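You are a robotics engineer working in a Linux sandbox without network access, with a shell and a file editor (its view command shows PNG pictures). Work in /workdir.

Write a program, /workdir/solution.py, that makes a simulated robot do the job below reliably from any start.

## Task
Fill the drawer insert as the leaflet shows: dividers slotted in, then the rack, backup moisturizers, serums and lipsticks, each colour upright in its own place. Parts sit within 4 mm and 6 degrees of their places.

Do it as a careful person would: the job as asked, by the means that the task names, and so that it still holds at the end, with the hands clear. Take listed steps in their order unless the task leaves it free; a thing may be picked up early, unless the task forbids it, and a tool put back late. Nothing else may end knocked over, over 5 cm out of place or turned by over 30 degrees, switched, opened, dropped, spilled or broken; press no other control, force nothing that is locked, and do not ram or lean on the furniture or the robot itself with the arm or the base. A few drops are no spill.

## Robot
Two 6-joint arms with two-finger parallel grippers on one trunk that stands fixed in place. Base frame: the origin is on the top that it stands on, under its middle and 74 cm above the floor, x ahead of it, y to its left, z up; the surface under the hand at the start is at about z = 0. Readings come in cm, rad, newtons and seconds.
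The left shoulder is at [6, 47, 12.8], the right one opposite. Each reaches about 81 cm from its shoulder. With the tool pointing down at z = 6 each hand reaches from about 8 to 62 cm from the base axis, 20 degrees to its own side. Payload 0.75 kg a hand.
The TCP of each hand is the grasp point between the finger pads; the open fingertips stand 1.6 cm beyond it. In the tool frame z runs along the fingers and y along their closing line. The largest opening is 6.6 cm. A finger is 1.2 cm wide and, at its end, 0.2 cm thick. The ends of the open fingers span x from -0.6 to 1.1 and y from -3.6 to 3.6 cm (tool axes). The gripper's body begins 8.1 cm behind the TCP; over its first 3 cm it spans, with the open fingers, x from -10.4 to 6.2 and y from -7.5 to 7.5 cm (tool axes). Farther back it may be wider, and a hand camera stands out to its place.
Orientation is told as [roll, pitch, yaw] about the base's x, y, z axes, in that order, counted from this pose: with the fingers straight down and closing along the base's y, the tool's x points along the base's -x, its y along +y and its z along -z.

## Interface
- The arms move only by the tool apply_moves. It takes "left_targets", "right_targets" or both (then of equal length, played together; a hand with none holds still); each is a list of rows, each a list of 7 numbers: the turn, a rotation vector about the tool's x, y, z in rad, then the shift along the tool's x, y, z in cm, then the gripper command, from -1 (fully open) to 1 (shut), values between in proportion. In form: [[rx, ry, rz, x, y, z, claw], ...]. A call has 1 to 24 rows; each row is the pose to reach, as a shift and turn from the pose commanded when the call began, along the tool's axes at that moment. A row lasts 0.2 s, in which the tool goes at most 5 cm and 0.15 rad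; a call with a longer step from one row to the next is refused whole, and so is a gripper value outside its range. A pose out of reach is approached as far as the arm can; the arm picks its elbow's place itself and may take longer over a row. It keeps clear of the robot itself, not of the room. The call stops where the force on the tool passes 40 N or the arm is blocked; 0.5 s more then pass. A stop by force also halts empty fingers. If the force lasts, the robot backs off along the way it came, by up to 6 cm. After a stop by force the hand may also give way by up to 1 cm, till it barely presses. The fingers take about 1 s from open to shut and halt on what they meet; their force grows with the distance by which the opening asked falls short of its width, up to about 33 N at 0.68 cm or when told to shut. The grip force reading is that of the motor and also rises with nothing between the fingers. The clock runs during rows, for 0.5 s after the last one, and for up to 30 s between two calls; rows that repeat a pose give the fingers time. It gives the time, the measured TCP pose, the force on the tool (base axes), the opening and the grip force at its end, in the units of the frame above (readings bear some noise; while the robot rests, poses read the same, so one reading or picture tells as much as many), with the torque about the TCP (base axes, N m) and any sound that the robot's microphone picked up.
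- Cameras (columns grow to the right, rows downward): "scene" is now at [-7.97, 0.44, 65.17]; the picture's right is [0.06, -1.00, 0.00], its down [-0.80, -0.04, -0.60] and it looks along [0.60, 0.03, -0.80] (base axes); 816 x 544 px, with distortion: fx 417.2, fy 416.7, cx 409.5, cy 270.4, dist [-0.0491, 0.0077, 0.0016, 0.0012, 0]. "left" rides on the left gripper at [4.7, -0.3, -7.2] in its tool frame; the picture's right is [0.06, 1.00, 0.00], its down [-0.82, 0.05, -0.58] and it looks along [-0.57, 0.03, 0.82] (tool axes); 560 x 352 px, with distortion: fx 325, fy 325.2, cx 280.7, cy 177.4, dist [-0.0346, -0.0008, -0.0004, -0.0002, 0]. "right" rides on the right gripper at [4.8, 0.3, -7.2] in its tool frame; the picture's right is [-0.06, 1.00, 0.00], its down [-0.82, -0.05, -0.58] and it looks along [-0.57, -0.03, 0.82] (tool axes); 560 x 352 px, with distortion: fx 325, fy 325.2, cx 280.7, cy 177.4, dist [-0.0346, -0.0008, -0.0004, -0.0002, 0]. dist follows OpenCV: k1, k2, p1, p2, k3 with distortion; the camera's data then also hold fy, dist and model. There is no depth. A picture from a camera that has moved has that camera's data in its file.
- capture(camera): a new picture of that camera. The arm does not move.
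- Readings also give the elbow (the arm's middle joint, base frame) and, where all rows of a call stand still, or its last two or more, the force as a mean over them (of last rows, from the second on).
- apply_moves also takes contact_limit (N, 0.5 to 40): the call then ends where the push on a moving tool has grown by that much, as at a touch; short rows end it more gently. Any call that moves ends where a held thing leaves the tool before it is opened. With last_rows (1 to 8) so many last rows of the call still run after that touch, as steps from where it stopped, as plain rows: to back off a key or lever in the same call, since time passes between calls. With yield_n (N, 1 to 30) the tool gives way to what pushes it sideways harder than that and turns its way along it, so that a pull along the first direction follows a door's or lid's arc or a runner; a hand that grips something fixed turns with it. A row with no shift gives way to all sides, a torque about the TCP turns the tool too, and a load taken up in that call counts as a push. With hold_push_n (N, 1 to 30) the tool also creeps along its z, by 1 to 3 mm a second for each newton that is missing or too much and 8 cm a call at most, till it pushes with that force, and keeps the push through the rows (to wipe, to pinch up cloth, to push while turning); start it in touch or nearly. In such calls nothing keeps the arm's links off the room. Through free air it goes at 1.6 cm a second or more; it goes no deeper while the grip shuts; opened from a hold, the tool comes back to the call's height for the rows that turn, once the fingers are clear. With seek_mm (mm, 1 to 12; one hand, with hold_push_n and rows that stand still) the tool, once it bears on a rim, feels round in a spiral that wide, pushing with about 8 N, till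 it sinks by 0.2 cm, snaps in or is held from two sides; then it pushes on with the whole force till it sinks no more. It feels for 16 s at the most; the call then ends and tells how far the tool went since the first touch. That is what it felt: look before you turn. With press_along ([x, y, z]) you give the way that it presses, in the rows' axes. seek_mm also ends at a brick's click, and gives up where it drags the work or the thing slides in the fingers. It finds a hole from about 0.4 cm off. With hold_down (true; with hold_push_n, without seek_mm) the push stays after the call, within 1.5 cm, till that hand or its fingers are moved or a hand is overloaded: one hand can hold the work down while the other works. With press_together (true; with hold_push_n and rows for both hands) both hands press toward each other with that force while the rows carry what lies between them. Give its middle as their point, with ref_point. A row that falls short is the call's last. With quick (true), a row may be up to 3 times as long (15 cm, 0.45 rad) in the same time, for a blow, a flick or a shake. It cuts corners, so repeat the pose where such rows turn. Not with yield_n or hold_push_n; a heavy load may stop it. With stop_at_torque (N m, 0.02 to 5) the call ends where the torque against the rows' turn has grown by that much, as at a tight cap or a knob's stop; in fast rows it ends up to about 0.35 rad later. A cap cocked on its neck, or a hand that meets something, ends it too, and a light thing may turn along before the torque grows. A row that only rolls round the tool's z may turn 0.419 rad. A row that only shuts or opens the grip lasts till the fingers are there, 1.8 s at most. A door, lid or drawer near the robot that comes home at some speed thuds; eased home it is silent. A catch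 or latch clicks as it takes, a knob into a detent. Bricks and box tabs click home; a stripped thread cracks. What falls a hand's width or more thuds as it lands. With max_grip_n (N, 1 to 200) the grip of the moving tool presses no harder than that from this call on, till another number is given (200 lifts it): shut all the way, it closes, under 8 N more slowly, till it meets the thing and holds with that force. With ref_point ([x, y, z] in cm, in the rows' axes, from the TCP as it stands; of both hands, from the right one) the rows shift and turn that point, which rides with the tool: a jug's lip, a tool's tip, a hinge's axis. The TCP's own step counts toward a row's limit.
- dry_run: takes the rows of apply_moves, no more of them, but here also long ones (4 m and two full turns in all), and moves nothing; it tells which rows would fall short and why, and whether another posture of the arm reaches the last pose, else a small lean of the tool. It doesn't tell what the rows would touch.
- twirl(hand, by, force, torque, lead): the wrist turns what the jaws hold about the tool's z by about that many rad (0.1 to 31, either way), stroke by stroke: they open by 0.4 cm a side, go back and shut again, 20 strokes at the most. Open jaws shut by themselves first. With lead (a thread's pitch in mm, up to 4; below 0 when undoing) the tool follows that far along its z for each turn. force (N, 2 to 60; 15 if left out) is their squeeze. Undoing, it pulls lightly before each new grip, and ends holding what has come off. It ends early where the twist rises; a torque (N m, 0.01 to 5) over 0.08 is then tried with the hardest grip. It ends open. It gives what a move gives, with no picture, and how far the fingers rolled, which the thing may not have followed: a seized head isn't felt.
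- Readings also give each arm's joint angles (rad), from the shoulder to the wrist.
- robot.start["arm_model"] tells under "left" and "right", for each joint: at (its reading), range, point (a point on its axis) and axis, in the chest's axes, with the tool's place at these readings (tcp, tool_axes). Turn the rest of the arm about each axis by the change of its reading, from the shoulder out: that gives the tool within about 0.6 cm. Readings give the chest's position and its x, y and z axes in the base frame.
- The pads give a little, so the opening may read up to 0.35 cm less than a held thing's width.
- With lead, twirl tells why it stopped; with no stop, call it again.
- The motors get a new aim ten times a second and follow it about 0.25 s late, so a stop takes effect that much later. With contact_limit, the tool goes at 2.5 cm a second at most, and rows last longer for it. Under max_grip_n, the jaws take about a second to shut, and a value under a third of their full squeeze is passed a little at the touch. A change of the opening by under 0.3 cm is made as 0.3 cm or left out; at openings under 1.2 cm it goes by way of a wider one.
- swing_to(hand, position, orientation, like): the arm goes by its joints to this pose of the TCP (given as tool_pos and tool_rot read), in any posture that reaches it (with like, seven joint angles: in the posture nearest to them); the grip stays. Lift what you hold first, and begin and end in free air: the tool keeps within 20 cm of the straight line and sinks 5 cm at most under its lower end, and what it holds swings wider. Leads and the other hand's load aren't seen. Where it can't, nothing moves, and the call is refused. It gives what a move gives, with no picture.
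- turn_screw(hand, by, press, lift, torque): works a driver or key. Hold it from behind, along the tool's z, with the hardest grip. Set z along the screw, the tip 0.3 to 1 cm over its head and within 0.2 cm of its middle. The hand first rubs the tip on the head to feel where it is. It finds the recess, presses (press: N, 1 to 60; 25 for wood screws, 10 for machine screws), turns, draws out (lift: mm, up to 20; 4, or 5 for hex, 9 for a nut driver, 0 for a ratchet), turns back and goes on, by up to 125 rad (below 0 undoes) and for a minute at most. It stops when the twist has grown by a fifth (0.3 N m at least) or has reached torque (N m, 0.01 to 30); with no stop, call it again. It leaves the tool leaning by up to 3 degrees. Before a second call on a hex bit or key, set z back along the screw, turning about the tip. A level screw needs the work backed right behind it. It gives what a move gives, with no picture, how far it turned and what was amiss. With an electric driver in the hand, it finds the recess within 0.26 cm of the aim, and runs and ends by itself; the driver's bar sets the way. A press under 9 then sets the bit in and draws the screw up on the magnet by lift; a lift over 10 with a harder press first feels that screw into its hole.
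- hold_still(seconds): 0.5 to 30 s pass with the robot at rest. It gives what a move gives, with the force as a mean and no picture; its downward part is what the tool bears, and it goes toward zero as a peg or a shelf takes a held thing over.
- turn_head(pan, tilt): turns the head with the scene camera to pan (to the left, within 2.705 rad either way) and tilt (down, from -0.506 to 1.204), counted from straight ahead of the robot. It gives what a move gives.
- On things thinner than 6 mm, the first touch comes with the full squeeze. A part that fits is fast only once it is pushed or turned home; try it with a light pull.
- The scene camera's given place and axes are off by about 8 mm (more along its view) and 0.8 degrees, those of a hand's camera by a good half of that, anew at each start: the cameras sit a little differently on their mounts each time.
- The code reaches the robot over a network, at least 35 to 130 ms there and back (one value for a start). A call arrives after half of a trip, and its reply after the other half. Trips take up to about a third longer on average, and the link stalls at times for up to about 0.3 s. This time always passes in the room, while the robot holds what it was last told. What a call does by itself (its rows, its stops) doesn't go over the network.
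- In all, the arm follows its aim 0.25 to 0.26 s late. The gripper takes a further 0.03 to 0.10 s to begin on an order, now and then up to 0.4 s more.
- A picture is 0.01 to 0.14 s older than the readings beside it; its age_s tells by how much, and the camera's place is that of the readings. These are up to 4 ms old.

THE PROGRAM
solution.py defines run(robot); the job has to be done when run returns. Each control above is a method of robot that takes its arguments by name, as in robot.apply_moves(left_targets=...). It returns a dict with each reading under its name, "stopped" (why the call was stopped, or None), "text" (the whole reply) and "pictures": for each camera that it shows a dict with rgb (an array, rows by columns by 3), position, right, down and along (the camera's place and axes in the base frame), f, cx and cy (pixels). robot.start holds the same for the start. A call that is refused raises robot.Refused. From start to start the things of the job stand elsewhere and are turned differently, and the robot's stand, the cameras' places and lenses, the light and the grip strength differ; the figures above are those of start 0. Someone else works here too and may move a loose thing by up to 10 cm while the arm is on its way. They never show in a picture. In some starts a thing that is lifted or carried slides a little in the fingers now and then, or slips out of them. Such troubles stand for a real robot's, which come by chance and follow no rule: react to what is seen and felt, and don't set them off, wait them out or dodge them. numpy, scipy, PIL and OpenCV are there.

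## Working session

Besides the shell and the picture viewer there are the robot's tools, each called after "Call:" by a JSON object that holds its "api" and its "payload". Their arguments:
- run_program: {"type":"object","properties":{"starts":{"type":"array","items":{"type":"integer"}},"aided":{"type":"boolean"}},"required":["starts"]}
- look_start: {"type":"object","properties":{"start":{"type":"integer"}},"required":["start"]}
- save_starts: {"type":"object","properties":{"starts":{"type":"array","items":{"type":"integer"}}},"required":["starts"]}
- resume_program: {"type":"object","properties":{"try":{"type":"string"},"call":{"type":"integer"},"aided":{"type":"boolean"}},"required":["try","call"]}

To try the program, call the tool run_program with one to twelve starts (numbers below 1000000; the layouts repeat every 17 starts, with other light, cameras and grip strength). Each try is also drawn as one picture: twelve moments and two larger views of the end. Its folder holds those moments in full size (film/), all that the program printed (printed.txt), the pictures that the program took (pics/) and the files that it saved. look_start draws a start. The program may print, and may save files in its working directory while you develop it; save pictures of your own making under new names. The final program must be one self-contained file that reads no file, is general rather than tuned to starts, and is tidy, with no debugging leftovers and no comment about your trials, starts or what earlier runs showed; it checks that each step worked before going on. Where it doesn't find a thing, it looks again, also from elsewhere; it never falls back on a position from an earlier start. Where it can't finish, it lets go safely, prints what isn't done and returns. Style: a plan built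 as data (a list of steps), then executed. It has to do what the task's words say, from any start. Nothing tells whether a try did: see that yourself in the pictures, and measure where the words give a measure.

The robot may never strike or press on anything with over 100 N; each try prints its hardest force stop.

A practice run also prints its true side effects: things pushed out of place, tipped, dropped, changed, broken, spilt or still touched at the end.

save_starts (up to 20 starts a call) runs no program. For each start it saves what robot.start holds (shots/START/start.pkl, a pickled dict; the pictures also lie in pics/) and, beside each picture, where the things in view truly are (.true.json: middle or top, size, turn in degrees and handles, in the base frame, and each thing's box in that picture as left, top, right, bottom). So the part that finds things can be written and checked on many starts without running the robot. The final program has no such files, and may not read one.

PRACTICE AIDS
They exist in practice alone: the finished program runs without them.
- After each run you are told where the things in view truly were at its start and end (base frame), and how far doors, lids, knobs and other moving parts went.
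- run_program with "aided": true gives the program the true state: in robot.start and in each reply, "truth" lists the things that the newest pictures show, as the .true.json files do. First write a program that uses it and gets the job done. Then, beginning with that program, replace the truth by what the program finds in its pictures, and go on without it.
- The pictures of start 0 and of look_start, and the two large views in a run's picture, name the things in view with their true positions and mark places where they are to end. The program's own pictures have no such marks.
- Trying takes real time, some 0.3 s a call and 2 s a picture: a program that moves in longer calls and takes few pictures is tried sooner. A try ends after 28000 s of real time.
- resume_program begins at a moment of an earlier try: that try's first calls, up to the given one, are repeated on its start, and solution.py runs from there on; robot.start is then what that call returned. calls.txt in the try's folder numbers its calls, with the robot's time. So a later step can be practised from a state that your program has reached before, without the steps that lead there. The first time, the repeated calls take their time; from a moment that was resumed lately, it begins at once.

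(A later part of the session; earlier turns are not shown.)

```bash
cd /workdir; cat src/e_finding.py src/f_hand.py src/g_arm.py
```

```text
# ----------------------------------------------------------------------------
# Finding things by their colours and shapes
# ----------------------------------------------------------------------------

GROUNDS = (MATERIAL['table'], MATERIAL['mat'])


class Evidence:
    """How much more the pixels of a view look like a material than like what is known to be there."""

    STEP, MOST = 2, 2.5

    def __init__(self, view, scene):
        self.view, self.eye = view, view.T[:3, 3]
        tone = tones(view.smooth[::self.STEP, ::self.STEP])
        self.grid = tone.shape[:2]
        self.rays = view.rays(np.indices(self.grid)[::-1].reshape(2, -1).T * self.STEP)
        self.depth, self.material, _, self.owner = cast(scene, self.eye, self.rays)
        self.likeness = self._likeness(self._relit(tone.reshape(-1, 3)))
        self.best = self.likeness.max(0)
        self.grounds = GROUNDS if MATERIAL['mat'] in self.material else GROUNDS[:1]
        self._explain()

    def _relit(self, tone):
        """Takes out the colour cast, the uneven light and the shadows, as the table and the mat show them."""
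        ground = np.isin(self.material, GROUNDS + (MATERIAL['wood'],))
        miss = tone - TONES[self.material]
        some = miss[ground][::max(1, ground.sum() // 400)] if ground.any() else miss[:1]
        crowd = np.exp(-0.5 * np.sum(((some[:, None] - some) / [0.4, 0.04, 0.03]) ** 2, 2))
        light = np.average(some, 0, crowd[np.argmax(crowd.sum(1))])
        miss -= light
        bare = ground * np.exp(-0.5 * np.sum((miss / TONE_SPREADS[self.material])[:, 1:] ** 2, 1))
        level = np.zeros(len(tone))
        for size, brighter, darker in ((31, 0.3, 0.45), (9, 0.12, 0.3)):
            rest = miss[:, 0] - level
            weight = bare * np.exp(-0.5 * (rest / np.where(rest > 0, brighter, darker)) ** 2)
            total, count = (cv2.blur(cv2.blur(np.float32(x).reshape(self.grid), (size, size)), (size, size)).ravel()
                            for x in (weight * rest, weight))
            level += total / (count + 0.05)
        return np.float32(tone - light - np.outer(level, [1, 0, 0]))

    @staticmethod
    def _likeness(tone):
        """The log density of each pixel's tones for each material."""
        shade = np.outer(~np.isin(np.arange(len(TONES)), GROUNDS), [0.4 * SIDE_SHADE, 0, 0])
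        centre, scale = TONES - shade, np.hypot(TONE_SPREADS, shade)
        terms = np.float32(np.c_[np.ones_like(centre), -2 * centre, centre ** 2] / np.tile(scale, 3) ** 2)
        miss = terms @ np.c_[tone ** 2, tone, np.ones_like(tone)].T
        density = (1 + miss / 12) ** -7.5 / np.float32(np.prod(scale, 1))[:, None]
        return np.log(density + 0.3 * density[MATERIAL['unknown']] + 0.3)

    def _explain(self):
        self.known = np.full(len(self.rays), -np.inf, np.float32)
        for material in np.unique(self.material):
            size = 9 if material in (MATERIAL['robot'], MATERIAL['unknown']) else 3
            near = cv2.dilate(np.uint8(self.material == material).reshape(self.grid), np.ones((size, size))).ravel() > 0
            like = self.likeness[list(self.grounds) if material in GROUNDS else [material]].max(0)
            np.maximum(self.known, self.best - 0.3 if material == MATERIAL['unknown'] else like, out=self.known, where=near)

    def add(self, placed):
        depth, material, _, _ = cast([placed], self.eye, self.rays)
        closer = depth < self.depth
        self.depth[closer], self.material[closer] = depth[closer], material[closer]
        self._explain()

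    def gain(self, material, at=slice(None)):
        """Where another material fits much better, nothing is gained."""
        like = self.likeness[material, at]
        return np.clip(like - self.known[at], -self.MOST, np.maximum(like - self.best[at] + self.MOST, 0))

    def rough(self, points, materials):
        """The mean gain at the points of each of many guesses."""
        pixels, depth = self.view.project(points)
        column, row = np.moveaxis(np.clip(np.rint(pixels / self.STEP), 0, np.array(self.grid[::-1]) - 1).astype(int), -1, 0)
        at = row * self.grid[1] + column
        seen = self.view.shows(pixels, depth, 0) & (np.linalg.norm(points - self.eye, axis=-1) < self.depth[at] + 1.0)
        return np.mean(self.gain(materials, at) * seen, 1)

    def exact(self, placed):
        """The gain over the part of a shape that is in sight, and that part's area (cm2)."""
        depth, material, _, _ = cast([placed], self.eye, self.rays)
        at = np.flatnonzero(depth < self.depth + 0.3)
        area = (depth[at] * self.STEP / self.view.focal[0]) ** 2 * (self.rays[at] @ self.view.T[:3, 2]) ** 3
        return np.array([area @ self.gain(material[at], at), area.sum()])

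    def agreement(self, index):
        """The share of the pixels of the scene's shape with this index that look like it, and their number."""
        at = np.flatnonzero(self.owner == index)
        bare = self.likeness[np.ix_(GROUNDS, at)].max(0)
        alike = self.likeness[self.material[at], at] > np.maximum(bare, self.best[at] - self.MOST)
        return alike.sum() / max(len(at), 1), len(at)


class Search:
    """The poses at which a shape at rest explains the most. Guesses are rows of x, y and yaw."""

    def __init__(self, shape, stances, evidences, ground, random):
        self.shape, self.evidences, self.ground, self.random = shape, evidences, ground, random
        self.points, self.materials = shape.filling(int(np.clip(0.5 * shape.radius ** 2, 64, 600)), random)
        self.poses = [T for stance in stances for T in self._best(stance)]
        self.poses.sort(key=lambda T: -self.score(T)[0])

    def score(self, T):
        return sum(e.exact(Placed(self.shape, T)) for e in self.evidences)

    def _spread(self, stance, guesses, points):
        """Where points of the shape lie for each guess."""
        local = (points - self.shape.middle) @ stance.R.T
        c, s = np.cos(guesses[:, 2:]), np.sin(guesses[:, 2:])
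        level = self.ground(guesses[:, :2])[:, None] + stance.lift + (stance.R @ self.shape.middle)[2]
        return np.stack([guesses[:, :1] + c * local[..., 0] - s * local[..., 1],
                         guesses[:, 1:2] + s * local[..., 0] + c * local[..., 1], level + local[..., 2]], -1)

    def _seeds(self, stance, evidence, count):
        """Guesses that put some point of the shape on a pixel of its main colour."""
        main = np.bincount(self.materials).argmax()
        gain = cv2.blur(np.float32(evidence.gain(main)).reshape(evidence.grid), (3, 2)).ravel()
        weight = np.maximum(gain, 0) ** 2 * np.isin(evidence.material, GROUNDS + (MATERIAL['wood'],)) + 1e-9
        rays = evidence.rays[self.random.choice(len(gain), count, p=weight / weight.sum())]
        points = self.random.choice(self.points[self.materials == main], count)[:, None]
        guesses = np.c_[np.zeros((count, 2)), self.random.uniform(-np.pi, np.pi, count)]
        for _ in range(2):
            at = self._spread(stance, guesses, points)[:, 0]
            reach = (at[:, 2:] - evidence.eye[2]) / np.minimum(rays[:, 2:], -0.05)
            guesses[:, :2] += (evidence.eye + reach * rays - at)[:, :2]
        return guesses

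    def _rough(self, stance, guesses):
        points = self._spread(stance, guesses, self.points)
        inside = np.all((points[..., :2] > WORK_AREA[0]) & (points[..., :2] < WORK_AREA[1]), (1, 2))
        return np.where(inside, sum(e.rough(points, self.materials) for e in self.evidences), -np.inf)

    def _distinct(self, guesses, merits, count, apart):
        chosen = []
        for _ in range(count):
            best = int(np.argmax(merits))
            chosen.append(guesses[best])
            gap = guesses - guesses[best]
            merits = np.where((np.hypot(gap[:, 0], gap[:, 1]) < apart) & (np.abs(wrap(gap[:, 2])) < 0.6), -np.inf, merits)
        return np.array(chosen)

    def _best(self, stance):
        size = self.shape.radius
        guesses = np.concatenate([self._seeds(stance, e, 1500 // len(self.evidences)) for e in self.evidences])
        guesses = self._distinct(guesses, self._rough(stance, guesses), 12, 0.5 * size)
        for reach in 0.3 * size * 0.65 ** np.arange(7):
            steps = self.random.normal(size=(len(guesses), 24, 3)) * [reach, reach, reach / size]
            steps *= self.random.random(steps.shape) < 0.6
            steps[:, 0] = 0
            tries = guesses[:, None] + steps
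            merits = self._rough(stance, tries.reshape(-1, 3)).reshape(len(guesses), -1)
            guesses = tries[np.arange(len(guesses)), merits.argmax(1)]
        guesses = self._distinct(guesses, merits.max(1), 3, 0.3 * size)
        origins = self._spread(stance, guesses, np.zeros((1, 3)))[:, 0]
        return [pose(p, rot_z(yaw) @ stance.R) for p, yaw in zip(origins, guesses[:, 2])]
# ----------------------------------------------------------------------------
# The robot's build
# ----------------------------------------------------------------------------

SHOULDERS = {'left': np.array([6.0, 47.0, 12.8]), 'right': np.array([6.0, -47.0, 12.8])}
UPPER_ARM, FOREARM, WRIST = np.array([5.955, 0.0, 30.0]), 30.0, 19.975
JOINT_LOW = np.array([-3.0, -1.7, 0.45, -2.95, 0.25, -3.0])
JOINT_HIGH = np.array([3.0, 1.17, 3.0, 2.95, 2.12, 3.0])
FULL_GAP = 6.6


def links(side, q):
    """The frames of the upper arm, the forearm and the tool."""
    upper = pose(SHOULDERS[side], rot_z(q[0]) @ rot_y(q[1]))
    fore = upper @ pose(UPPER_ARM, rot_y(q[2]) @ rot_z(q[3]))
    R = rot_y(q[4]) @ rot_z(q[5])
    return upper, fore, fore @ pose(FOREARM * UP + WRIST * R[:, 2], R)


def forward(side, q):
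    return links(side, q)[2]


def joint_nudges(side, q):
    """How each joint nudges the tool."""
    upper, fore, tool = links(side, q)
    wrist = apply(fore, FOREARM * UP)
    axes = np.array([UP, upper[:3, 1], upper[:3, 1], fore[:3, 2], fore[:3, 1], tool[:3, 2]])
    pivots = np.array([upper[:3, 3], upper[:3, 3], fore[:3, 3], wrist, wrist, wrist])
    return np.r_[np.cross(axes, tool[:3, 3] - pivots).T, axes.T]


def backward(side, T):
    """The joint angles for a tool pose; the arm is stretched out where it is too far."""
    w = T[:3, 3] - WRIST * T[:3, 2] - SHOULDERS[side]
    upper, crook = norm(UPPER_ARM), np.arctan2(UPPER_ARM[0], UPPER_ARM[2])
    bend = np.arccos(np.clip((w @ w - upper ** 2 - FOREARM ** 2) / (2 * upper * FOREARM), -1, 1))
    lean = np.arctan2(np.hypot(w[0], w[1]), w[2]) - np.arctan2(FOREARM * np.sin(bend), upper + FOREARM * np.cos(bend))
    M = (rot_z(heading(w)) @ rot_y(lean + bend)).T @ T[:3, :3]
    return np.array([heading(w), lean - crook, bend + crook, heading(M[:, 2]),
                     np.arccos(np.clip(M[2, 2], -1, 1)), np.arctan2(M[2, 1], -M[2, 0])])


def leeway(q):
    """The least distance of a joint from its limit."""
    return float(np.min(np.minimum(q - JOINT_LOW, JOINT_HIGH - q)))


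def read_pose(reply, side):
    roll, pitch, yaw = reply[side + '_tool_rot']
    return pose(reply[side + '_tool_pos'], rot_z(yaw) @ rot_y(pitch) @ rot_x(roll) @ TOOL_DOWN)


class Joints(Frame):
    """The end of an arm. Its state is what the joints' readings are off by."""

    def __init__(self, beliefs, side, doubt):
        super().__init__(beliefs, None, np.zeros(6), doubt)
        self.side, self.q, self._cached = side, np.zeros(6), (None, None, None)

    @property
    def T(self):
        if self._cached[0] is not self.q or self._cached[1] is not self.local:
            self._cached = self.q, self.local, forward(self.side, self.q + self.local)
        return self._cached[2]

    def correct(self, change):
        self.local = self.local + change

    def jacobian(self):
        J = np.zeros((6, len(self.beliefs.cov)))
        J[:, self.slot] = joint_nudges(self.side, self.q + self.local)
        return J


# A finger in its own frame, whose origin is the inner middle of its tip; and the rest of the hand.
TIP = pose((0.54, 0.0, 1.55), rot_y(0.037))
FINGERS = {s: Shape(block('robot', (-0.51, 0.51), (0.0, s * 0.06), (0.0, -6.4), (-2.6, 1.965), (s * 0.652, s * 3.19)))
           for s in (1, -1)}
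KNUCKLES = {s: Shape(block('robot', (-2.7, 2.2), (s * 0.6, s * 3.0), (-6.0, -7.0), (-3.2, 2.7), (s * 0.7, s * 3.0)),
                     block('robot', (-3.2, 2.7), (s * 0.7, s * 3.0), (-7.0, -8.4)),
                     block('robot', (-2.5, 2.0), (s * 0.7, s * 3.0), (-8.4, -10.0))) for s in (1, -1)}
PALM = Shape(block('robot', (-3.0, 3.0), (-7.5, 7.5), (-8.1, -11.2)),
             block('robot', (-3.2, 3.2), (-3.2, 3.2), (-11.2, -23.0)),
             block('robot', (4.0, 6.2), (-1.0, 1.0), (-7.4, -9.4)),
             block('robot', (-11.8, -6.2), (-2.6, 2.6), (-9.0, -14.5)))
LIMBS = (Shape(cone('robot', (-3.0, 32.0), 3.6)), Shape(cone('robot', (-3.0, 33.0), 3.4)))


def finger_pose(sign, gap):
    return shifted(TIP, (0, sign * gap / 2, 0))


def arm_parts(side, q, tool, gap):
    """The placed shapes of an arm."""
    parts = [Placed(PALM, tool)] + [Placed(*limb) for limb in zip(LIMBS, links(side, q))]
    return parts + [Placed(shapes[s], tool @ finger_pose(s, gap)) for shapes in (FINGERS, KNUCKLES) for s in (1, -1)]




def hand_skin(gap):
    """Points all over the hand, in the tool's frame."""
    parts = [apply(finger_pose(s, gap), shapes[s].skin(spacing))
             for shapes, spacing in ((FINGERS, 0.45), (KNUCKLES, 1.0)) for s in (1, -1)]
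    return np.concatenate(parts + [PALM.skin(1.2)])
# ----------------------------------------------------------------------------
# Moving an arm
# ----------------------------------------------------------------------------

JOINT_DOUBT = np.diag(np.array([0.025, 0.025, 0.025, 0.06, 0.04, 0.05]) ** 2)
FLEX_DOUBT = spread(0.12, 0.005)
FLEX_REACH = 1.0
MOUNT_DOUBT = spread((0.4, 0.35, 0.5), 0.007)

# Friction: how far a joint's aim has to lead it, upward and downward.
LEAD_UP = np.array([0.004, 0.006, 0.007, 0.003, 0.004, 0.003])
LEAD_DOWN = np.array([-0.004, -0.017, -0.007, -0.003, -0.004, -0.003])
LEAD_REST = (LEAD_UP + LEAD_DOWN) / 2
STILL = 0.002
ROWS_PER_CALL, ROW_SHIFT, ROW_TURN = 24, 4.0, 0.12


class Trouble(Exception):
    """Something didn't go as planned; the step may be tried again."""


class Arm:
    def __init__(self, robot, beliefs, side):
        self.robot, self.side = robot, side
        self.joints = Joints(beliefs, side, JOINT_DOUBT)
        self.tool = Frame(beliefs, self.joints, doubt=FLEX_DOUBT)
        self.told_mount = inverse(read_pose(robot.start, side)) @ told_pose(robot.start['pictures'][side])
        self.camera = Frame(beliefs, self.tool, self.told_mount, MOUNT_DOUBT)
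        self.fingers = {s: Frame(beliefs, self.tool, shape=shape) for s, shape in FINGERS.items()}
        self.read(robot.start)
        self.aim, self.claw, self.load = self.q + LEAD_REST, -1.0, None

    @property
    def q(self):
        return self.joints.q

    def _update(self, T):
        for frame in self.camera.beliefs.frames:
            if frame.parent is self.camera:
                frame.attach(None)
        q = backward(self.side, T)
        kept = np.exp(-norm(q - self.q) / FLEX_REACH)
        self.tool.local = nudged(pose(), kept * offset(self.tool.local, pose()))
        self.tool.fade(kept, FLEX_DOUBT)
        self.joints.q = q

    def read(self, reply):
        self._update(read_pose(reply, self.side))
        self.gap, self.force = reply[self.side + '_finger_gap'], np.array(reply[self.side + '_ft_force'])
        for s, finger in self.fingers.items():
            finger.local = finger_pose(s, self.gap)

    def read_picture(self, picture):
        self._update(told_pose(picture) @ inverse(self.told_mount))

    def tool_at(self, q):
        """Where the tool truly is at these joint readings."""
        return forward(self.side, q + self.joints.local) @ self.tool.local

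    def solve(self, T):
        """The joint readings at which the tool truly is at T."""
        return backward(self.side, T @ inverse(self.tool.local)) - self.joints.local

    def parts(self, q=None, gap=None):
        q = self.q if q is None else q
        return arm_parts(self.side, q + self.joints.local, self.tool_at(q), self.gap if gap is None else gap)

    def skin(self, q, gap=None, whole=False):
        """Points on the hand and the forearm, or on the whole arm."""
        upper, fore, _ = links(self.side, q + self.joints.local)
        parts = [apply(self.tool_at(q), hand_skin(self.gap if gap is None else gap)), apply(fore, LIMBS[1].skin(2.0))]
        return np.concatenate(parts + [apply(upper, LIMBS[0].skin(2.0))] * whole)

    def _send(self, aims, **options):
        """Plays joint aims as rows, in as few calls as the limits allow. Returns why it stopped early."""
        aims = list(aims)
        while aims:
            start, rows = inverse(forward(self.side, self.aim)), []
            while aims and len(rows) < ROWS_PER_CALL and (not rows or norm(rows[-1][:3]) < 2.2):
                step = offset(forward(self.side, aims[0]), forward(self.side, self.aim))
                share = 1 / np.ceil(max(norm(step[:3]) / ROW_SHIFT, norm(step[3:]) / ROW_TURN, 1))
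                self.aim = aims.pop(0) if share == 1 else self.aim + share * (aims[0] - self.aim)
                T = start @ forward(self.side, self.aim)
                rows.append(np.r_[rot_log(T[:3, :3]), T[:3, 3], self.claw].tolist())
            reply = self.robot.apply_moves(**{self.side + '_targets': rows}, **options)
            self.read(reply)
            note('move', self.side, len(rows), self.aim, self.q, self.gap, self.force, reply['stopped'], reply['text'])  #DBG
            short = norm(offset(forward(self.side, self.aim), forward(self.side, self.q))[:3]) > 3.0
            if reply['stopped'] or short:
                self.aim = self.q + LEAD_REST
                return reply['stopped'] or 'the arm fell short'
        return None

    def follow(self, path, learn=0.0, **options):
        """Follows a path of joint readings, with the aims leading by the joints' friction.

        learn is the share of the final miss that is put down to a wrong idea of the aim."""
        aims, anchor, lead = [], self.q.copy(), LEAD_REST.copy()
        for q in path:
            change = q - anchor
            pull = np.clip(change / STILL, -1, 1)
            moving = np.abs(pull) == 1
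            lead = np.where(moving | (np.abs(lead - LEAD_REST) < (LEAD_UP - LEAD_REST) * 0.999),
                            LEAD_REST + pull * (LEAD_UP - LEAD_REST), lead)
            anchor = np.where(moving, q, anchor)
            aims.append(q + lead)
        stopped = self._send(aims, **options)
        if stopped:
            raise Trouble(f'the {self.side} arm was stopped: {stopped}')
        self.aim = self.aim + learn * (self.q - path[-1])

    def line(self, T, pace=2.5, start=None):
        """A straight, eased path of the tool, at about pace cm a row."""
        start = self.tool.T if start is None else start
        step = offset(T, start)
        count = int(np.ceil(max(norm(step[:3]), 25 * norm(step[3:])) / pace + 0.5))
        return [self.solve(nudged(start, step * t)) for t in eased(count)]

    def sweep(self, q, start=None):
        """An eased path by the joints."""
        start = self.q if start is None else start
        poses = [forward(self.side, start + t * (q - start)) for t in np.linspace(0, 1, 7)]
        steps = np.array([offset(b, a) for a, b in zip(poses, poses[1:])])
        length = np.sum(np.maximum(np.linalg.norm(steps[:, :3], axis=1) / ROW_SHIFT, np.linalg.norm(steps[:, 3:], axis=1) / ROW_TURN))
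        return [start + t * (q - start) for t in eased(int(1.15 * length + 2.5))]

    def set_gap(self, gap, **options):
        self.claw = float(np.clip(1 - 2 * gap / FULL_GAP, -1, 1))
        self.aim = self.q + LEAD_REST if options.pop('relax', False) else self.aim
        self._send([self.aim] * 2, **options)


def eased(count):
    """Shares of a way, in steps that grow at first and shrink at last."""
    speed = np.minimum(np.minimum(np.arange(count) + 1, count - np.arange(count)), 3)
    return np.cumsum(speed) / speed.sum()
```

```bash
cd /workdir; cat src/h_world.py src/i_motion.py src/j_survey.py; cat dev/lib.py dev/replay.py dev/debug.py dev/build.py dev/x_survey.py
```

```text
# ----------------------------------------------------------------------------
# The world as the robot believes it to be
# ----------------------------------------------------------------------------

HEAD_DOUBT = spread(0.8, 0.012)
SHOT_DOUBT = spread(0.015, 0.0007)
SHOTS_KEPT = 20


class Thing(Frame):
    def __init__(self, beliefs, name, kind):
        super().__init__(beliefs, shape=KINDS[kind].build(name))
        self.name, self.kind, self.found = name, kind, False

    @property
    def middle(self):
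        return apply(self.T, self.shape.middle)


class World:
    def __init__(self, robot):
        self.robot, self.beliefs, self.random = robot, Beliefs(), np.random.default_rng(0)
        self.arms = {side: Arm(robot, self.beliefs, side) for side in SHOULDERS}
        self.things = {name: Thing(self.beliefs, name, kind) for name, kind in INVENTORY}
        self.mat, self.insert, self.rack = (self.things[name] for name in ('mat', 'insert', 'rack'))
        self.head, self.unexplored = Frame(self.beliefs), True
        self.shots = [Frame(self.beliefs) for _ in range(SHOTS_KEPT)]

    def other(self, arm):
        return next(other for other in self.arms.values() if other is not arm)

    def known(self, without=()):
        return [thing for thing in self.things.values() if thing.found and thing not in without]

    def of_kind(self, kind):
        return [thing for thing in self.things.values() if thing.kind == kind]

    def ground(self, xy):
        """The height of the table, the mat or the insert's floor at these places."""
        level = np.zeros(len(xy))
        for thing, half, height in ((self.mat, MAT_HALF, MAT_HEIGHT), (self.insert, INNER, FLOOR)):
            if thing.found:
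                T = thing.T
                level[np.all(np.abs((xy - T[:2, 3]) @ T[:2, :2]) < half, 1)] = T[2, 3] + height
        return level

    def aim_head(self, pan, tilt):
        self.robot.turn_head(pan=pan, tilt=tilt)
        self.robot.hold_still(seconds=0.5)
        self.head.reset(told_pose(self.robot.capture(camera='scene')['pictures']['scene']), HEAD_DOUBT)

    def look(self, *cameras):
        views = []
        for camera in cameras:
            picture = self.robot.capture(camera=camera)['pictures'][camera]
            note('PIC', camera, '-')  #DBG
            if camera in self.arms:
                self.arms[camera].read_picture(picture)
            self.shots.append(self.shots.pop(0))
            self.shots[-1].reset(pose(), SHOT_DOUBT, self.arms[camera].camera if camera in self.arms else self.head)
            views.append(View(picture, self.shots[-1], camera, {side: (arm.q, arm.gap) for side, arm in self.arms.items()}))
        return views

    def scene(self, view, without=()):
        """The placed shapes that a view shows: the things first."""
        shapes = [Placed(thing.shape, thing.T) for thing in self.known(without)] + FIXTURES
        for side, (q, gap) in view.postures.items():
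            arm = self.arms[side]
            tool = view.T @ inverse(arm.camera.local) if side == view.camera else arm.tool_at(q)
            shapes += arm_parts(side, q + arm.joints.local, tool, gap)
        return shapes

    def fit(self, views, things, rounds=3, tries=1):
        """Fits things to views; of several tries the best is kept."""
        pairs, before, results = list(product(views, things)), self.beliefs.save(), []
        for seed in range(tries):
            self.beliefs.restore(before)
            fit = Fit(self.beliefs, pairs, self.scene, rounds, seed)
            results.append((fit.support()[0], fit, self.beliefs.save()))
        _, fit, after = max(results, key=lambda result: result[0])
        self.beliefs.restore(after)
        return fit

    def _rest_doubts(self, thing, T):
        """How far a thing may be from a guess: if it lies level, and if it is propped up."""
        corners = apply(T, thing.shape.skin(2.0))[:, :2]
        ledge = np.ptp(self.ground(np.r_[corners + 0.4, corners - 0.4])) > 0.1
        size = thing.shape.radius
        yaw = min(0.25, 0.8 / size)
        level = spread((0.4, 0.4, 0.4), (0.3 / size, 0.3 / size, yaw)) if ledge else spread((0.4, 0.4, 0.03), (0.004, 0.004, yaw))
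        return level, spread(0.5, (min(0.2, 0.8 / size), min(0.2, 0.8 / size), yaw))

    def _search_mat(self, views, evidences):
        """The mat's edges are rounded, so they aren't allowed to correct the cameras."""
        search = Search(self.mat.shape, [UPRIGHT], evidences, self.ground, self.random)
        before, self.mat.found = self.beliefs.save(), True
        self.mat.reset(search.poses[0], spread((0.8, 2.5, 0.0), (0.0, 0.0, 0.02)))
        support = self.fit(views, [self.mat], 4).support()[0]
        T = self.mat.T
        self.beliefs.restore(before)
        self.mat.reset(T, spread(0.0, 0.0))
        self.mat.found = support > 0.15
        note('SEARCH', 'mat', T[:2, 3], support)  #DBG

    def _search(self, thing, views, evidences):
        """Looks for one thing. Of the likely poses, the one whose colours and edges fit best is taken."""
        kind = KINDS[thing.kind]
        search = Search(thing.shape, kind.stances, evidences, self.ground, self.random)
        least = 0.5 * search.score(search.poses[0])[0]
        guesses = [T for T in search.poses[:4] if search.score(T)[0] >= least]
        if thing.kind in ('insert', 'short divider', 'lipstick'):
            guesses += [end_for_end(thing, T) for T in guesses[:2] if thing.kind != 'lipstick' or T[2, 2] < 0.5]
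        doubts = [self._rest_doubts(thing, T) for T in guesses]
        before, results = self.beliefs.save(), []

        def attempt(T, doubt, penalty):
            self.beliefs.restore(before)
            thing.reset(T, doubt)
            support, count = self.fit(views, [thing]).support()
            gain, area = search.score(thing.T)
            merit = gain + (support - 0.3) * count
            results.append((merit - penalty * abs(merit), support, count, gain / max(area, 1.0), thing.T, self.beliefs.save()))

        thing.found = True
        for T, (level, _) in zip(guesses, doubts):
            attempt(T, level, 0.0)
        if results:
            best = int(np.argmax([r[0] for r in results]))
            attempt(results[best][4], doubts[best][1], 0.05)
        merit, support, count, gain, _, after = max(results, key=lambda r: r[0], default=(0, 0, 0, 0, None, None))
        thing.found = support > 0.33 and count >= 12 and gain > 0.15 and support + gain > 0.8
        self.beliefs.restore(after if thing.found else before)
        note('SEARCH', thing.name, thing.found, thing.middle, f'tilt {np.degrees(angle_between(thing.T[:3, 2], UP)):.0f} sup {support:.2f} n {count} gain {gain:.2f}', np.round([r[0] for r in results]))  #DBG

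    def find(self, things, views):
        """Looks for things all over the table. Returns those that weren't found."""
        for thing in things:
            thing.found = False
        evidences = None
        for thing in things:
            evidences = evidences or [Evidence(view, self.scene(view)) for view in views]
            if thing is self.mat:
                self._search_mat(views, evidences)
            else:
                self._search(thing, views, evidences)
            if thing in (self.mat, self.insert):
                evidences = None
            elif thing.found:
                for evidence in evidences:
                    evidence.add(Placed(thing.shape, thing.T))
        return [thing for thing in things if not thing.found]


def end_for_end(thing, T):
    """The pose turned half round about the upright through the thing's middle."""
    middle = pose(apply(T, thing.shape.middle))
    return middle @ pose(R=rot_z(np.pi)) @ inverse(middle) @ T
# ----------------------------------------------------------------------------
# Getting about without touching anything
# ----------------------------------------------------------------------------

FURNITURE_POINTS = cKDTree(np.concatenate([shape.skin(0.6) for shape in FURNITURE]))
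TALLEST = 11.0
ARM_GAP = 3.5
WRIST_REACH = 59.3


class Obstacles:
    """Distances from points to the things that stand around. Where one is missing, it may be anywhere."""

    def __init__(self, world, without=()):
        things = [t for t in world.known(without) if t is not world.mat and t.parent is None]
        points = np.concatenate([apply(t.T, t.shape.skin(0.25)) for t in things] + [[(0.0, 0.0, -9.0)]])
        self.world, self.tree, self.top = world, cKDTree(points), points[:, 2].max()

    def clearance(self, points, most=2.5):
        near = points[points[:, 2] < self.top + most]
        distances = [self.tree.query(near, distance_upper_bound=most)[0],
                     FURNITURE_POINTS.query(points, distance_upper_bound=most)[0], [most]]
        return float(np.concatenate(distances).min())

    def headroom(self, points):
        """How far the points are above the ground, or above all that may stand there unseen."""
        if self.world.unexplored:
            return float(points[:, 2].min() - TALLEST)
        low = points[points[:, 2] < points[:, 2].min() + 2.0]
        return float(np.min(low[:, 2] - self.world.ground(low[:, :2])))


def raised(arm, q, rise):
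    """The joints for the tool that much higher; it gives way towards the shoulder where the reach ends."""
    T = shifted(arm.tool_at(q), rise * UP)
    w = T[:3, 3] - WRIST * T[:3, 2] - SHOULDERS[arm.side]
    reach = max(WRIST_REACH, norm(w - rise * UP))
    excess = max(0.0, np.hypot(w[0], w[1]) - np.sqrt(max(reach ** 2 - w[2] ** 2, 1.0)))
    return np.clip(arm.solve(shifted(T, -excess * unit(w * [1, 1, 0]))), JOINT_LOW, JOINT_HIGH)


def moving_points(arm, q):
    """Points on the arm and on what it holds."""
    points = [arm.skin(q)]
    if arm.load is not None:
        points.append(apply(arm.tool_at(q) @ arm.load.local, arm.load.shape.skin(0.6)))
    return np.concatenate(points)


def arm_distance(world, arm, qs, other_q=None):
    """How near an arm comes to the other one along a path."""
    other = world.other(arm)
    other_q = other.q if other_q is None else other_q
    tree = cKDTree(np.r_[other.skin(other_q, whole=True), moving_points(other, other_q)][::2])
    return min(tree.query(np.r_[arm.skin(q, whole=True), moving_points(arm, q)][::3], distance_upper_bound=12.0)[0].min() for q in qs)


def route(world, arm, goal):
    """The lowest clear path to these joints: straight up, across by the joints, and straight down."""
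    obstacles = Obstacles(world)

    def room(q):
        points = moving_points(arm, q)
        return min(obstacles.clearance(points), obstacles.headroom(points))

    def climb(q, level):
        rise = level - moving_points(arm, q)[:, 2].min()
        return [q] + [raised(arm, q, rise * t) for t in eased(int(rise / 3.0 + 2.0))] if rise > 0.5 else [q]

    for level in (0.0, 5.0, 7.5, 10.0, 13.0, 16.0, 20.0, 25.0, 31.0):
        up, down = climb(arm.q, level), climb(goal, level)
        across = [up[-1]] + arm.sweep(down[-1], up[-1])
        probes = [(a + b) / 2 for a, b in zip(across, across[1:])] + across
        if all(room(q) > 1.8 for q in probes) and all(room(q) > min(room(way[0]) - 0.2, 1.0) for way in (up, down) for q in way):
            return up[1:] + (across if len(up) > 1 else across[1:]) + (down[::-1] if len(down) > 1 else [])
    raise Trouble(f'no clear way for the {arm.side} arm')


def travel(world, arm, goal):
    """Takes an arm to these joints; the other one makes way first if it has to."""
    path = route(world, arm, goal)
    other = world.other(arm)
    if arm_distance(world, arm, path) < ARM_GAP and norm(other.q - rest_joints(other)) > 0.2:
        rest(world, other)
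    if arm_distance(world, arm, path) < 0.5 * ARM_GAP:
        raise Trouble('the arms are in the way of each other')
    arm.follow(path, learn=0.7)


def outward(arm, p, lean=0.0, turn=0.0):
    """A tool pose that faces away from the shoulder, with the fingers leaning outward."""
    return pose(p, rot_z(heading(p - SHOULDERS[arm.side]) + turn) @ rot_y(-lean) @ TOOL_DOWN)


def rest_joints(arm):
    return backward(arm.side, outward(arm, SHOULDERS[arm.side] * [1.0, 0.9, 0.0] + [17.0, 0.0, 28.0]))


def rest(world, arm):
    if norm(arm.q - rest_joints(arm)) > 0.2:
        arm.follow(route(world, arm, rest_joints(arm)), learn=0.7)


def viewpoints(world, arm, target, distance, tilt, turn):
    """Joints at which the hand's camera looks at a point, about so far tilted from straight down."""
    obstacles, target = Obstacles(world), np.asarray(target, float)
    for more, share in product((0.0, 0.15, 0.3), (1.0, 0.6)):
        R = outward(arm, target, tilt + more - angle_between(arm.camera.local[:3, 2], UP), turn * share)[:3, :3]
        camera = pose(R=R) @ arm.camera.local
        for reach in distance * np.array([1.0, 1.1, 0.9, 1.2, 1.35]):
            q = arm.solve(pose(target - reach * camera[:3, 2] - camera[:3, 3], R))
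            if leeway(q) > 0.05 and q[2] < 2.6:
                points = arm.skin(q)
                if obstacles.headroom(points) > 2.0 and obstacles.clearance(points, 4.0) >= 4.0:
                    yield q
# ----------------------------------------------------------------------------
# Getting to know the arms and the table
# ----------------------------------------------------------------------------

HEAD_TILT = 0.95

# Views for the left arm, mirrored for the right one: (distance, tilt, turn) and (x, y) of what is looked at.
INSERT_VIEWS = ((32.0, 0.6, 0.0), (32.0, 0.7, 0.7), (34.0, 0.85, -0.5))
TABLE_VIEWS = (((42.0, 22.0), (32.0, 0.6, -0.7)), ((36.0, 40.0), (36.0, 0.3, 0.3)), ((20.0, 14.0), (36.0, 0.5, 0.0)))
FURTHER_VIEWS = (((40.0, 46.0), (30.0, 0.25, -0.8)), ((26.0, 30.0), (30.0, 0.2, 1.0)), ((14.0, 24.0), (30.0, 0.3, 0.0)),
                 ((46.0, 14.0), (30.0, 0.3, 0.3)))


def look_from(world, arm, target, how):
    """Takes a picture of a point with the hand's camera, if the arm can."""
    distance, tilt, turn = how
    q = next(viewpoints(world, arm, target, distance, tilt, turn * np.sign(SHOULDERS[arm.side][1])), None)
    note('VIEWPOINT', arm.side, np.array(target), how, q)  #DBG
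    if q is None:
        return []
    travel(world, arm, q)
    return world.look(arm.side)


def look_around(world, arm, stations):
    views = []
    for (x, y), how in stations:
        views += look_from(world, arm, (x, y * np.sign(SHOULDERS[arm.side][1]), 2.0), how)
    rest(world, arm)
    return views


def calibrate(world, arm):
    """Learns where the camera sits on the hand from the fingers, and where the arm truly is from the insert."""
    for how in INSERT_VIEWS:
        views = look_from(world, arm, world.insert.middle + SHOULDERS[arm.side] * [0.0, 0.1, 0.0], how)
        if views and how is INSERT_VIEWS[0]:
            for gap in (4.3, 2.3, FULL_GAP):
                arm.set_gap(gap)
                views = world.look(arm.side)
                fit = world.fit(views, arm.fingers.values())
                note('FINGERS', arm.side, fit.support())  #DBG
        if views:
            fit = world.fit(views, [world.insert], 4, 12 if how is INSERT_VIEWS[0] else 3)
            note('CALIBRATE', arm.side, fit.support(), norm(fit.moved), arm.joints.local)  #DBG


def survey(world):
    for arm in world.arms.values():
        rest(world, arm)
    world.aim_head(0.0, HEAD_TILT)
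    world.find([world.mat, world.insert], world.look('scene'))
    views = []
    for arm in world.arms.values():
        calibrate(world, arm)
        views += look_around(world, arm, TABLE_VIEWS)
    views += world.look('scene')
    return world.find([t for t in world.things.values() if t is not world.insert], views)
import glob,os,pickle,sys,time,json
sys.path.insert(0,'/workdir/dev')
for _f in sorted(glob.glob('/workdir/src/*.py')): exec(compile(open(_f).read(),_f,'exec'))
np.set_printoptions(precision=3,suppress=True,linewidth=170)
def draw(view,edges,scale=2,flip=None,crop=None,gamma=1):
    im=np.ascontiguousarray((255*(np.clip(view.rgb[...,::-1],0,255)/255)**gamma).astype(np.uint8))
    im=cv2.resize(im,None,fx=scale,fy=scale,interpolation=cv2.INTER_CUBIC)
    for e in edges:
        if e.view is not view: continue
        px=view.project(apply(e.thing.T,e.points))[0]; s=e.support() if hasattr(e,'weight') else np.ones(len(px))
        for p,k in zip(px,s):
            cv2.circle(im,tuple(int(v) for v in np.round(((p+.5)*scale-.5)*16)),10 if scale<3 else 18,(0,255,0) if k>.4 else (0,0,255),-1,cv2.LINE_AA,4)
    if crop is not None: im=im[int(crop[1]*scale):int(crop[3]*scale),int(crop[0]*scale):int(crop[2]*scale)]
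    if view.size[0]<600 if flip is None else flip: im=im[::-1,::-1]
    return np.ascontiguousarray(im)
def render(view,scene,scale=1,alpha=.5,flip=None,gamma=1):
    """picture with the outlines of the rendered models"""
    W,H=(view.size*scale).astype(int);px=(np.stack(np.meshgrid(np.arange(W),np.arange(H)),-1).reshape(-1,2)+.5)/scale-.5
    r=[cast(scene,view.T[:3,3],view.rays(c)) for c in np.array_split(px,max(1,len(px)//30000))]
    d,m,n,o=[np.concatenate(x) for x in zip(*r)];lab=(o*64+m).reshape(H,W);n=n.reshape(H,W,3)
    ed=np.zeros((H,W),bool)
    ed[1:]|=(lab[1:]!=lab[:-1])|(np.sum(n[1:]*n[:-1],2)<.6);ed[:,1:]|=(lab[:,1:]!=lab[:,:-1])|(np.sum(n[:,1:]*n[:,:-1],2)<.6)
    im=draw(view,[],scale,False,None,gamma)[:H,:W];im[ed]=im[ed]*(1-alpha)+np.array([0,255,0])*alpha
    if view.size[0]<600 if flip is None else flip: im=im[::-1,::-1]
    return np.ascontiguousarray(im)
def tile(ims,cols,out):
    ims=list(ims);H=max(i.shape[0] for i in ims);W=max(i.shape[1] for i in ims)
    ims=[np.pad(i,((0,H-i.shape[0]),(0,W-i.shape[1]),(0,0))) for i in ims]
    while len(ims)%cols: ims.append(ims[0]*0)
    cv2.imwrite(out,np.vstack([np.hstack(ims[i:i+cols]) for i in range(0,len(ims),cols)]))
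def bundle(P,sig,build,items,iters=8,widths=(3,2.5,2,1.5,1.2,1,.8,.8),step=4):
    """Fits shape parameters. build(P)->{key:Shape}; items: (beliefs, [(view,thing)], scene()); things carry .key"""
    P0=dict(P);keys=[k for k in P if sig.get(k,.3)>0];n=len(keys)
    Ls=[]
    for B,_,_ in items:
        w,V=np.linalg.eigh(B.cov);Ls.append([V[:,w>1e-10]*np.sqrt(w[w>1e-10]),np.zeros((w>1e-10).sum())])
    for it in range(iters):
        w=widths[min(it,len(widths)-1)]
        S=build(P); D=[build({**P,k:P[k]+1e-5}) for k in keys]
        A=np.diag([1/sig.get(k,.3)**2 for k in keys]);b=A@np.array([P0[k]-P[k] for k in keys]);back=[];sup=[]
        for (B,pairs,scene),Lu in zip(items,Ls):
            L,u=Lu;H=np.eye(len(u));g=-u.copy();C=np.zeros((len(u),n))
            for f in B.frames:
                if getattr(f,'key',None) in S: f.shape=S[f.key]
            for v,th in pairs:
                e=Edges(v,th,scene(v),step)
                if len(e)<5: continue
                e.search(int(3*w+2)); miss=e.misses();Jt,Jc=e.slopes(); J=(Jt@th.jacobian()+Jc@v.frame.jacobian())@L
                Jp=np.zeros((len(e),n))
                if getattr(th,'key',None) in S:
                  eye=apply(inverse(th.T),v.T[:3,3]);base=th.shape.outline(eye)[0]
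                  for k,Sk in enumerate(D):
                    o=Sk[th.key].outline(eye)[0]
                    if len(o)==len(base): Jp[:,k]=np.sum(((o-base)[e.index]/1e-5)@th.T[:3,:3].T*Jt[:,:3],1)
                  sup.append(e.support().mean())
                Jp[np.abs(Jp)>1e3]=0
                p=e.weight*np.exp(-.5*(miss/w)**2);p/=p.sum(1,keepdims=True)+OUTLIER
                W=p.sum(1)[:,None];r=(p*miss).sum(1)
                H+=(J*W).T@J;g+=J.T@r;C+=(J*W).T@Jp;A+=(Jp*W).T@Jp;b+=Jp.T@r
            Hi=np.linalg.inv(H);A-=C.T@Hi@C;b-=C.T@Hi@g;back.append((B,Lu,Hi,g,C))
        d=np.linalg.solve(A,b)*1.2
        for k,x in zip(keys,d): P[k]+=x
        for B,Lu,Hi,g,C in back: du=Hi@(g-C@d);Lu[1]+=du;B.correct(Lu[0]@du)
    S=build(P)
    for B,_,_ in items:
        for f in B.frames:
            if getattr(f,'key',None) in S: f.shape=S[f.key]
    print('support',round(np.mean(sup),3),{k:round(float(P[k]),3) for k in keys})
    return P
def note(*a): pass
class Try:
    """the recorded calls of a try; reply(n) has its pictures loaded"""
    def __init__(s,run):
        s.dir=glob.glob(f'/workdir/runs/{run}/')[0];s.calls=[]
        with open(s.dir+'replies.pkl','rb') as f:
            try:
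                while 1: s.calls.append(pickle.load(f))
            except (EOFError,pickle.UnpicklingError): pass
        files=sorted(glob.glob(s.dir+'pics/*.png'),key=lambda f:int(os.path.basename(f).split('_')[0]));s.files={}
        for c in('left','right','scene'):
            mine=[f for f in files if f.endswith(c+'.png')];want=[n for n,k in enumerate(s.calls) if c in k[2].get('pictures',{})]
            s.files.update({(n,c):f for n,f in zip(want,mine)})
    def reply(s,n):
        r=dict(s.calls[n][2])
        r['pictures']={c:dict(p,rgb=cv2.imread(s.files[n,c])[...,::-1].copy()) for c,p in r.get('pictures',{}).items()}
        return r
    def pics(s):
        return [(int(w[0][1:-1]),w[2],w[3]) for w in map(str.split,open(s.dir+'notes.txt')) if w[1]=='PIC']
exec(open('/workdir/dev/t18.py').read())
class Replay:
    """feeds the pictures of a try, in order, to a world that doesn't move"""
    def __init__(s,run):
        s.t=Try(run);s.n=0;s.start=s.t.reply(0);s.world=None
    def capture(s,camera):
        while True:
            s.n+=1;name,kw,r=s.t.calls[s.n]
            if name=='apply_moves' and 'refused' not in r:
                for side in SHOULDERS:
                    if side+'_targets' in kw: s.world.arms[side].read(r)
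            if name=='capture' and kw['camera']==camera: return s.t.reply(s.n)
    def __getattr__(s,name): return lambda **kw:None
def offline(run):
    global travel,rest
    travel=lambda *a,**k:None;rest=lambda *a,**k:None;Arm._send=lambda *a,**k:None
    r=Replay(run);W=World(r);r.world=W;return W
import pickle as _pickle, time as _time
_LOG=[None];_REC=[None]
def note(*a):
    if _LOG[0] is None: _LOG[0]=open('notes.txt','w')
    with np.printoptions(precision=3,suppress=True,linewidth=200):
        print(f'[{_REC[0].n}]',*[round(x,3) if isinstance(x,float) else x for x in a if not(isinstance(x,str) and '_tool_pos' in x)],file=_LOG[0],flush=True)
class Recorder:
    def __init__(s,robot):
        s.r=robot;s.Refused=robot.Refused;s.start=robot.start;s.f=open('replies.pkl','wb');s.n=0;s.keep('start',{},robot.start)
    def keep(s,name,kw,reply):
        r=dict(reply);r['pictures']={c:{k:v for k,v in p.items() if k!='rgb'} for c,p in (reply.get('pictures') or {}).items()}
        _pickle.dump((name,kw,r),s.f);s.f.flush()
    def __getattr__(s,name):
        def call(**kw):
            s.n+=1
            try: reply=getattr(s.r,name)(**kw)
            except s.Refused as e:
                s.keep(name,kw,dict(refused=str(e)));raise
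            s.keep(name,kw,reply);return reply
        return call
_run=run
def run(robot):
    _REC[0]=Recorder(robot)
    _run(_REC[0])
"""build.py [final | experiment.py]"""
import glob,sys,ast
s=''.join(open(f).read().rstrip('\n')+'\n\n\n' for f in sorted(glob.glob('/workdir/src/*.py'))).rstrip('\n')+'\n'
if sys.argv[1:]==['final']: s=''.join(l for l in s.splitlines(True) if not l.rstrip().endswith('#DBG'))
else: s+=''.join('\n'+open(f).read() for f in sys.argv[1:])+'\n'+open('/workdir/dev/debug.py').read()
ast.parse(s);open('/workdir/solution.py','w').write(s);print(len(s.splitlines()),'lines')
def run(robot):
    world=World(robot);t=_time.process_time()
    print('missing',[t.name for t in survey(world)],round(_time.process_time()-t))
```

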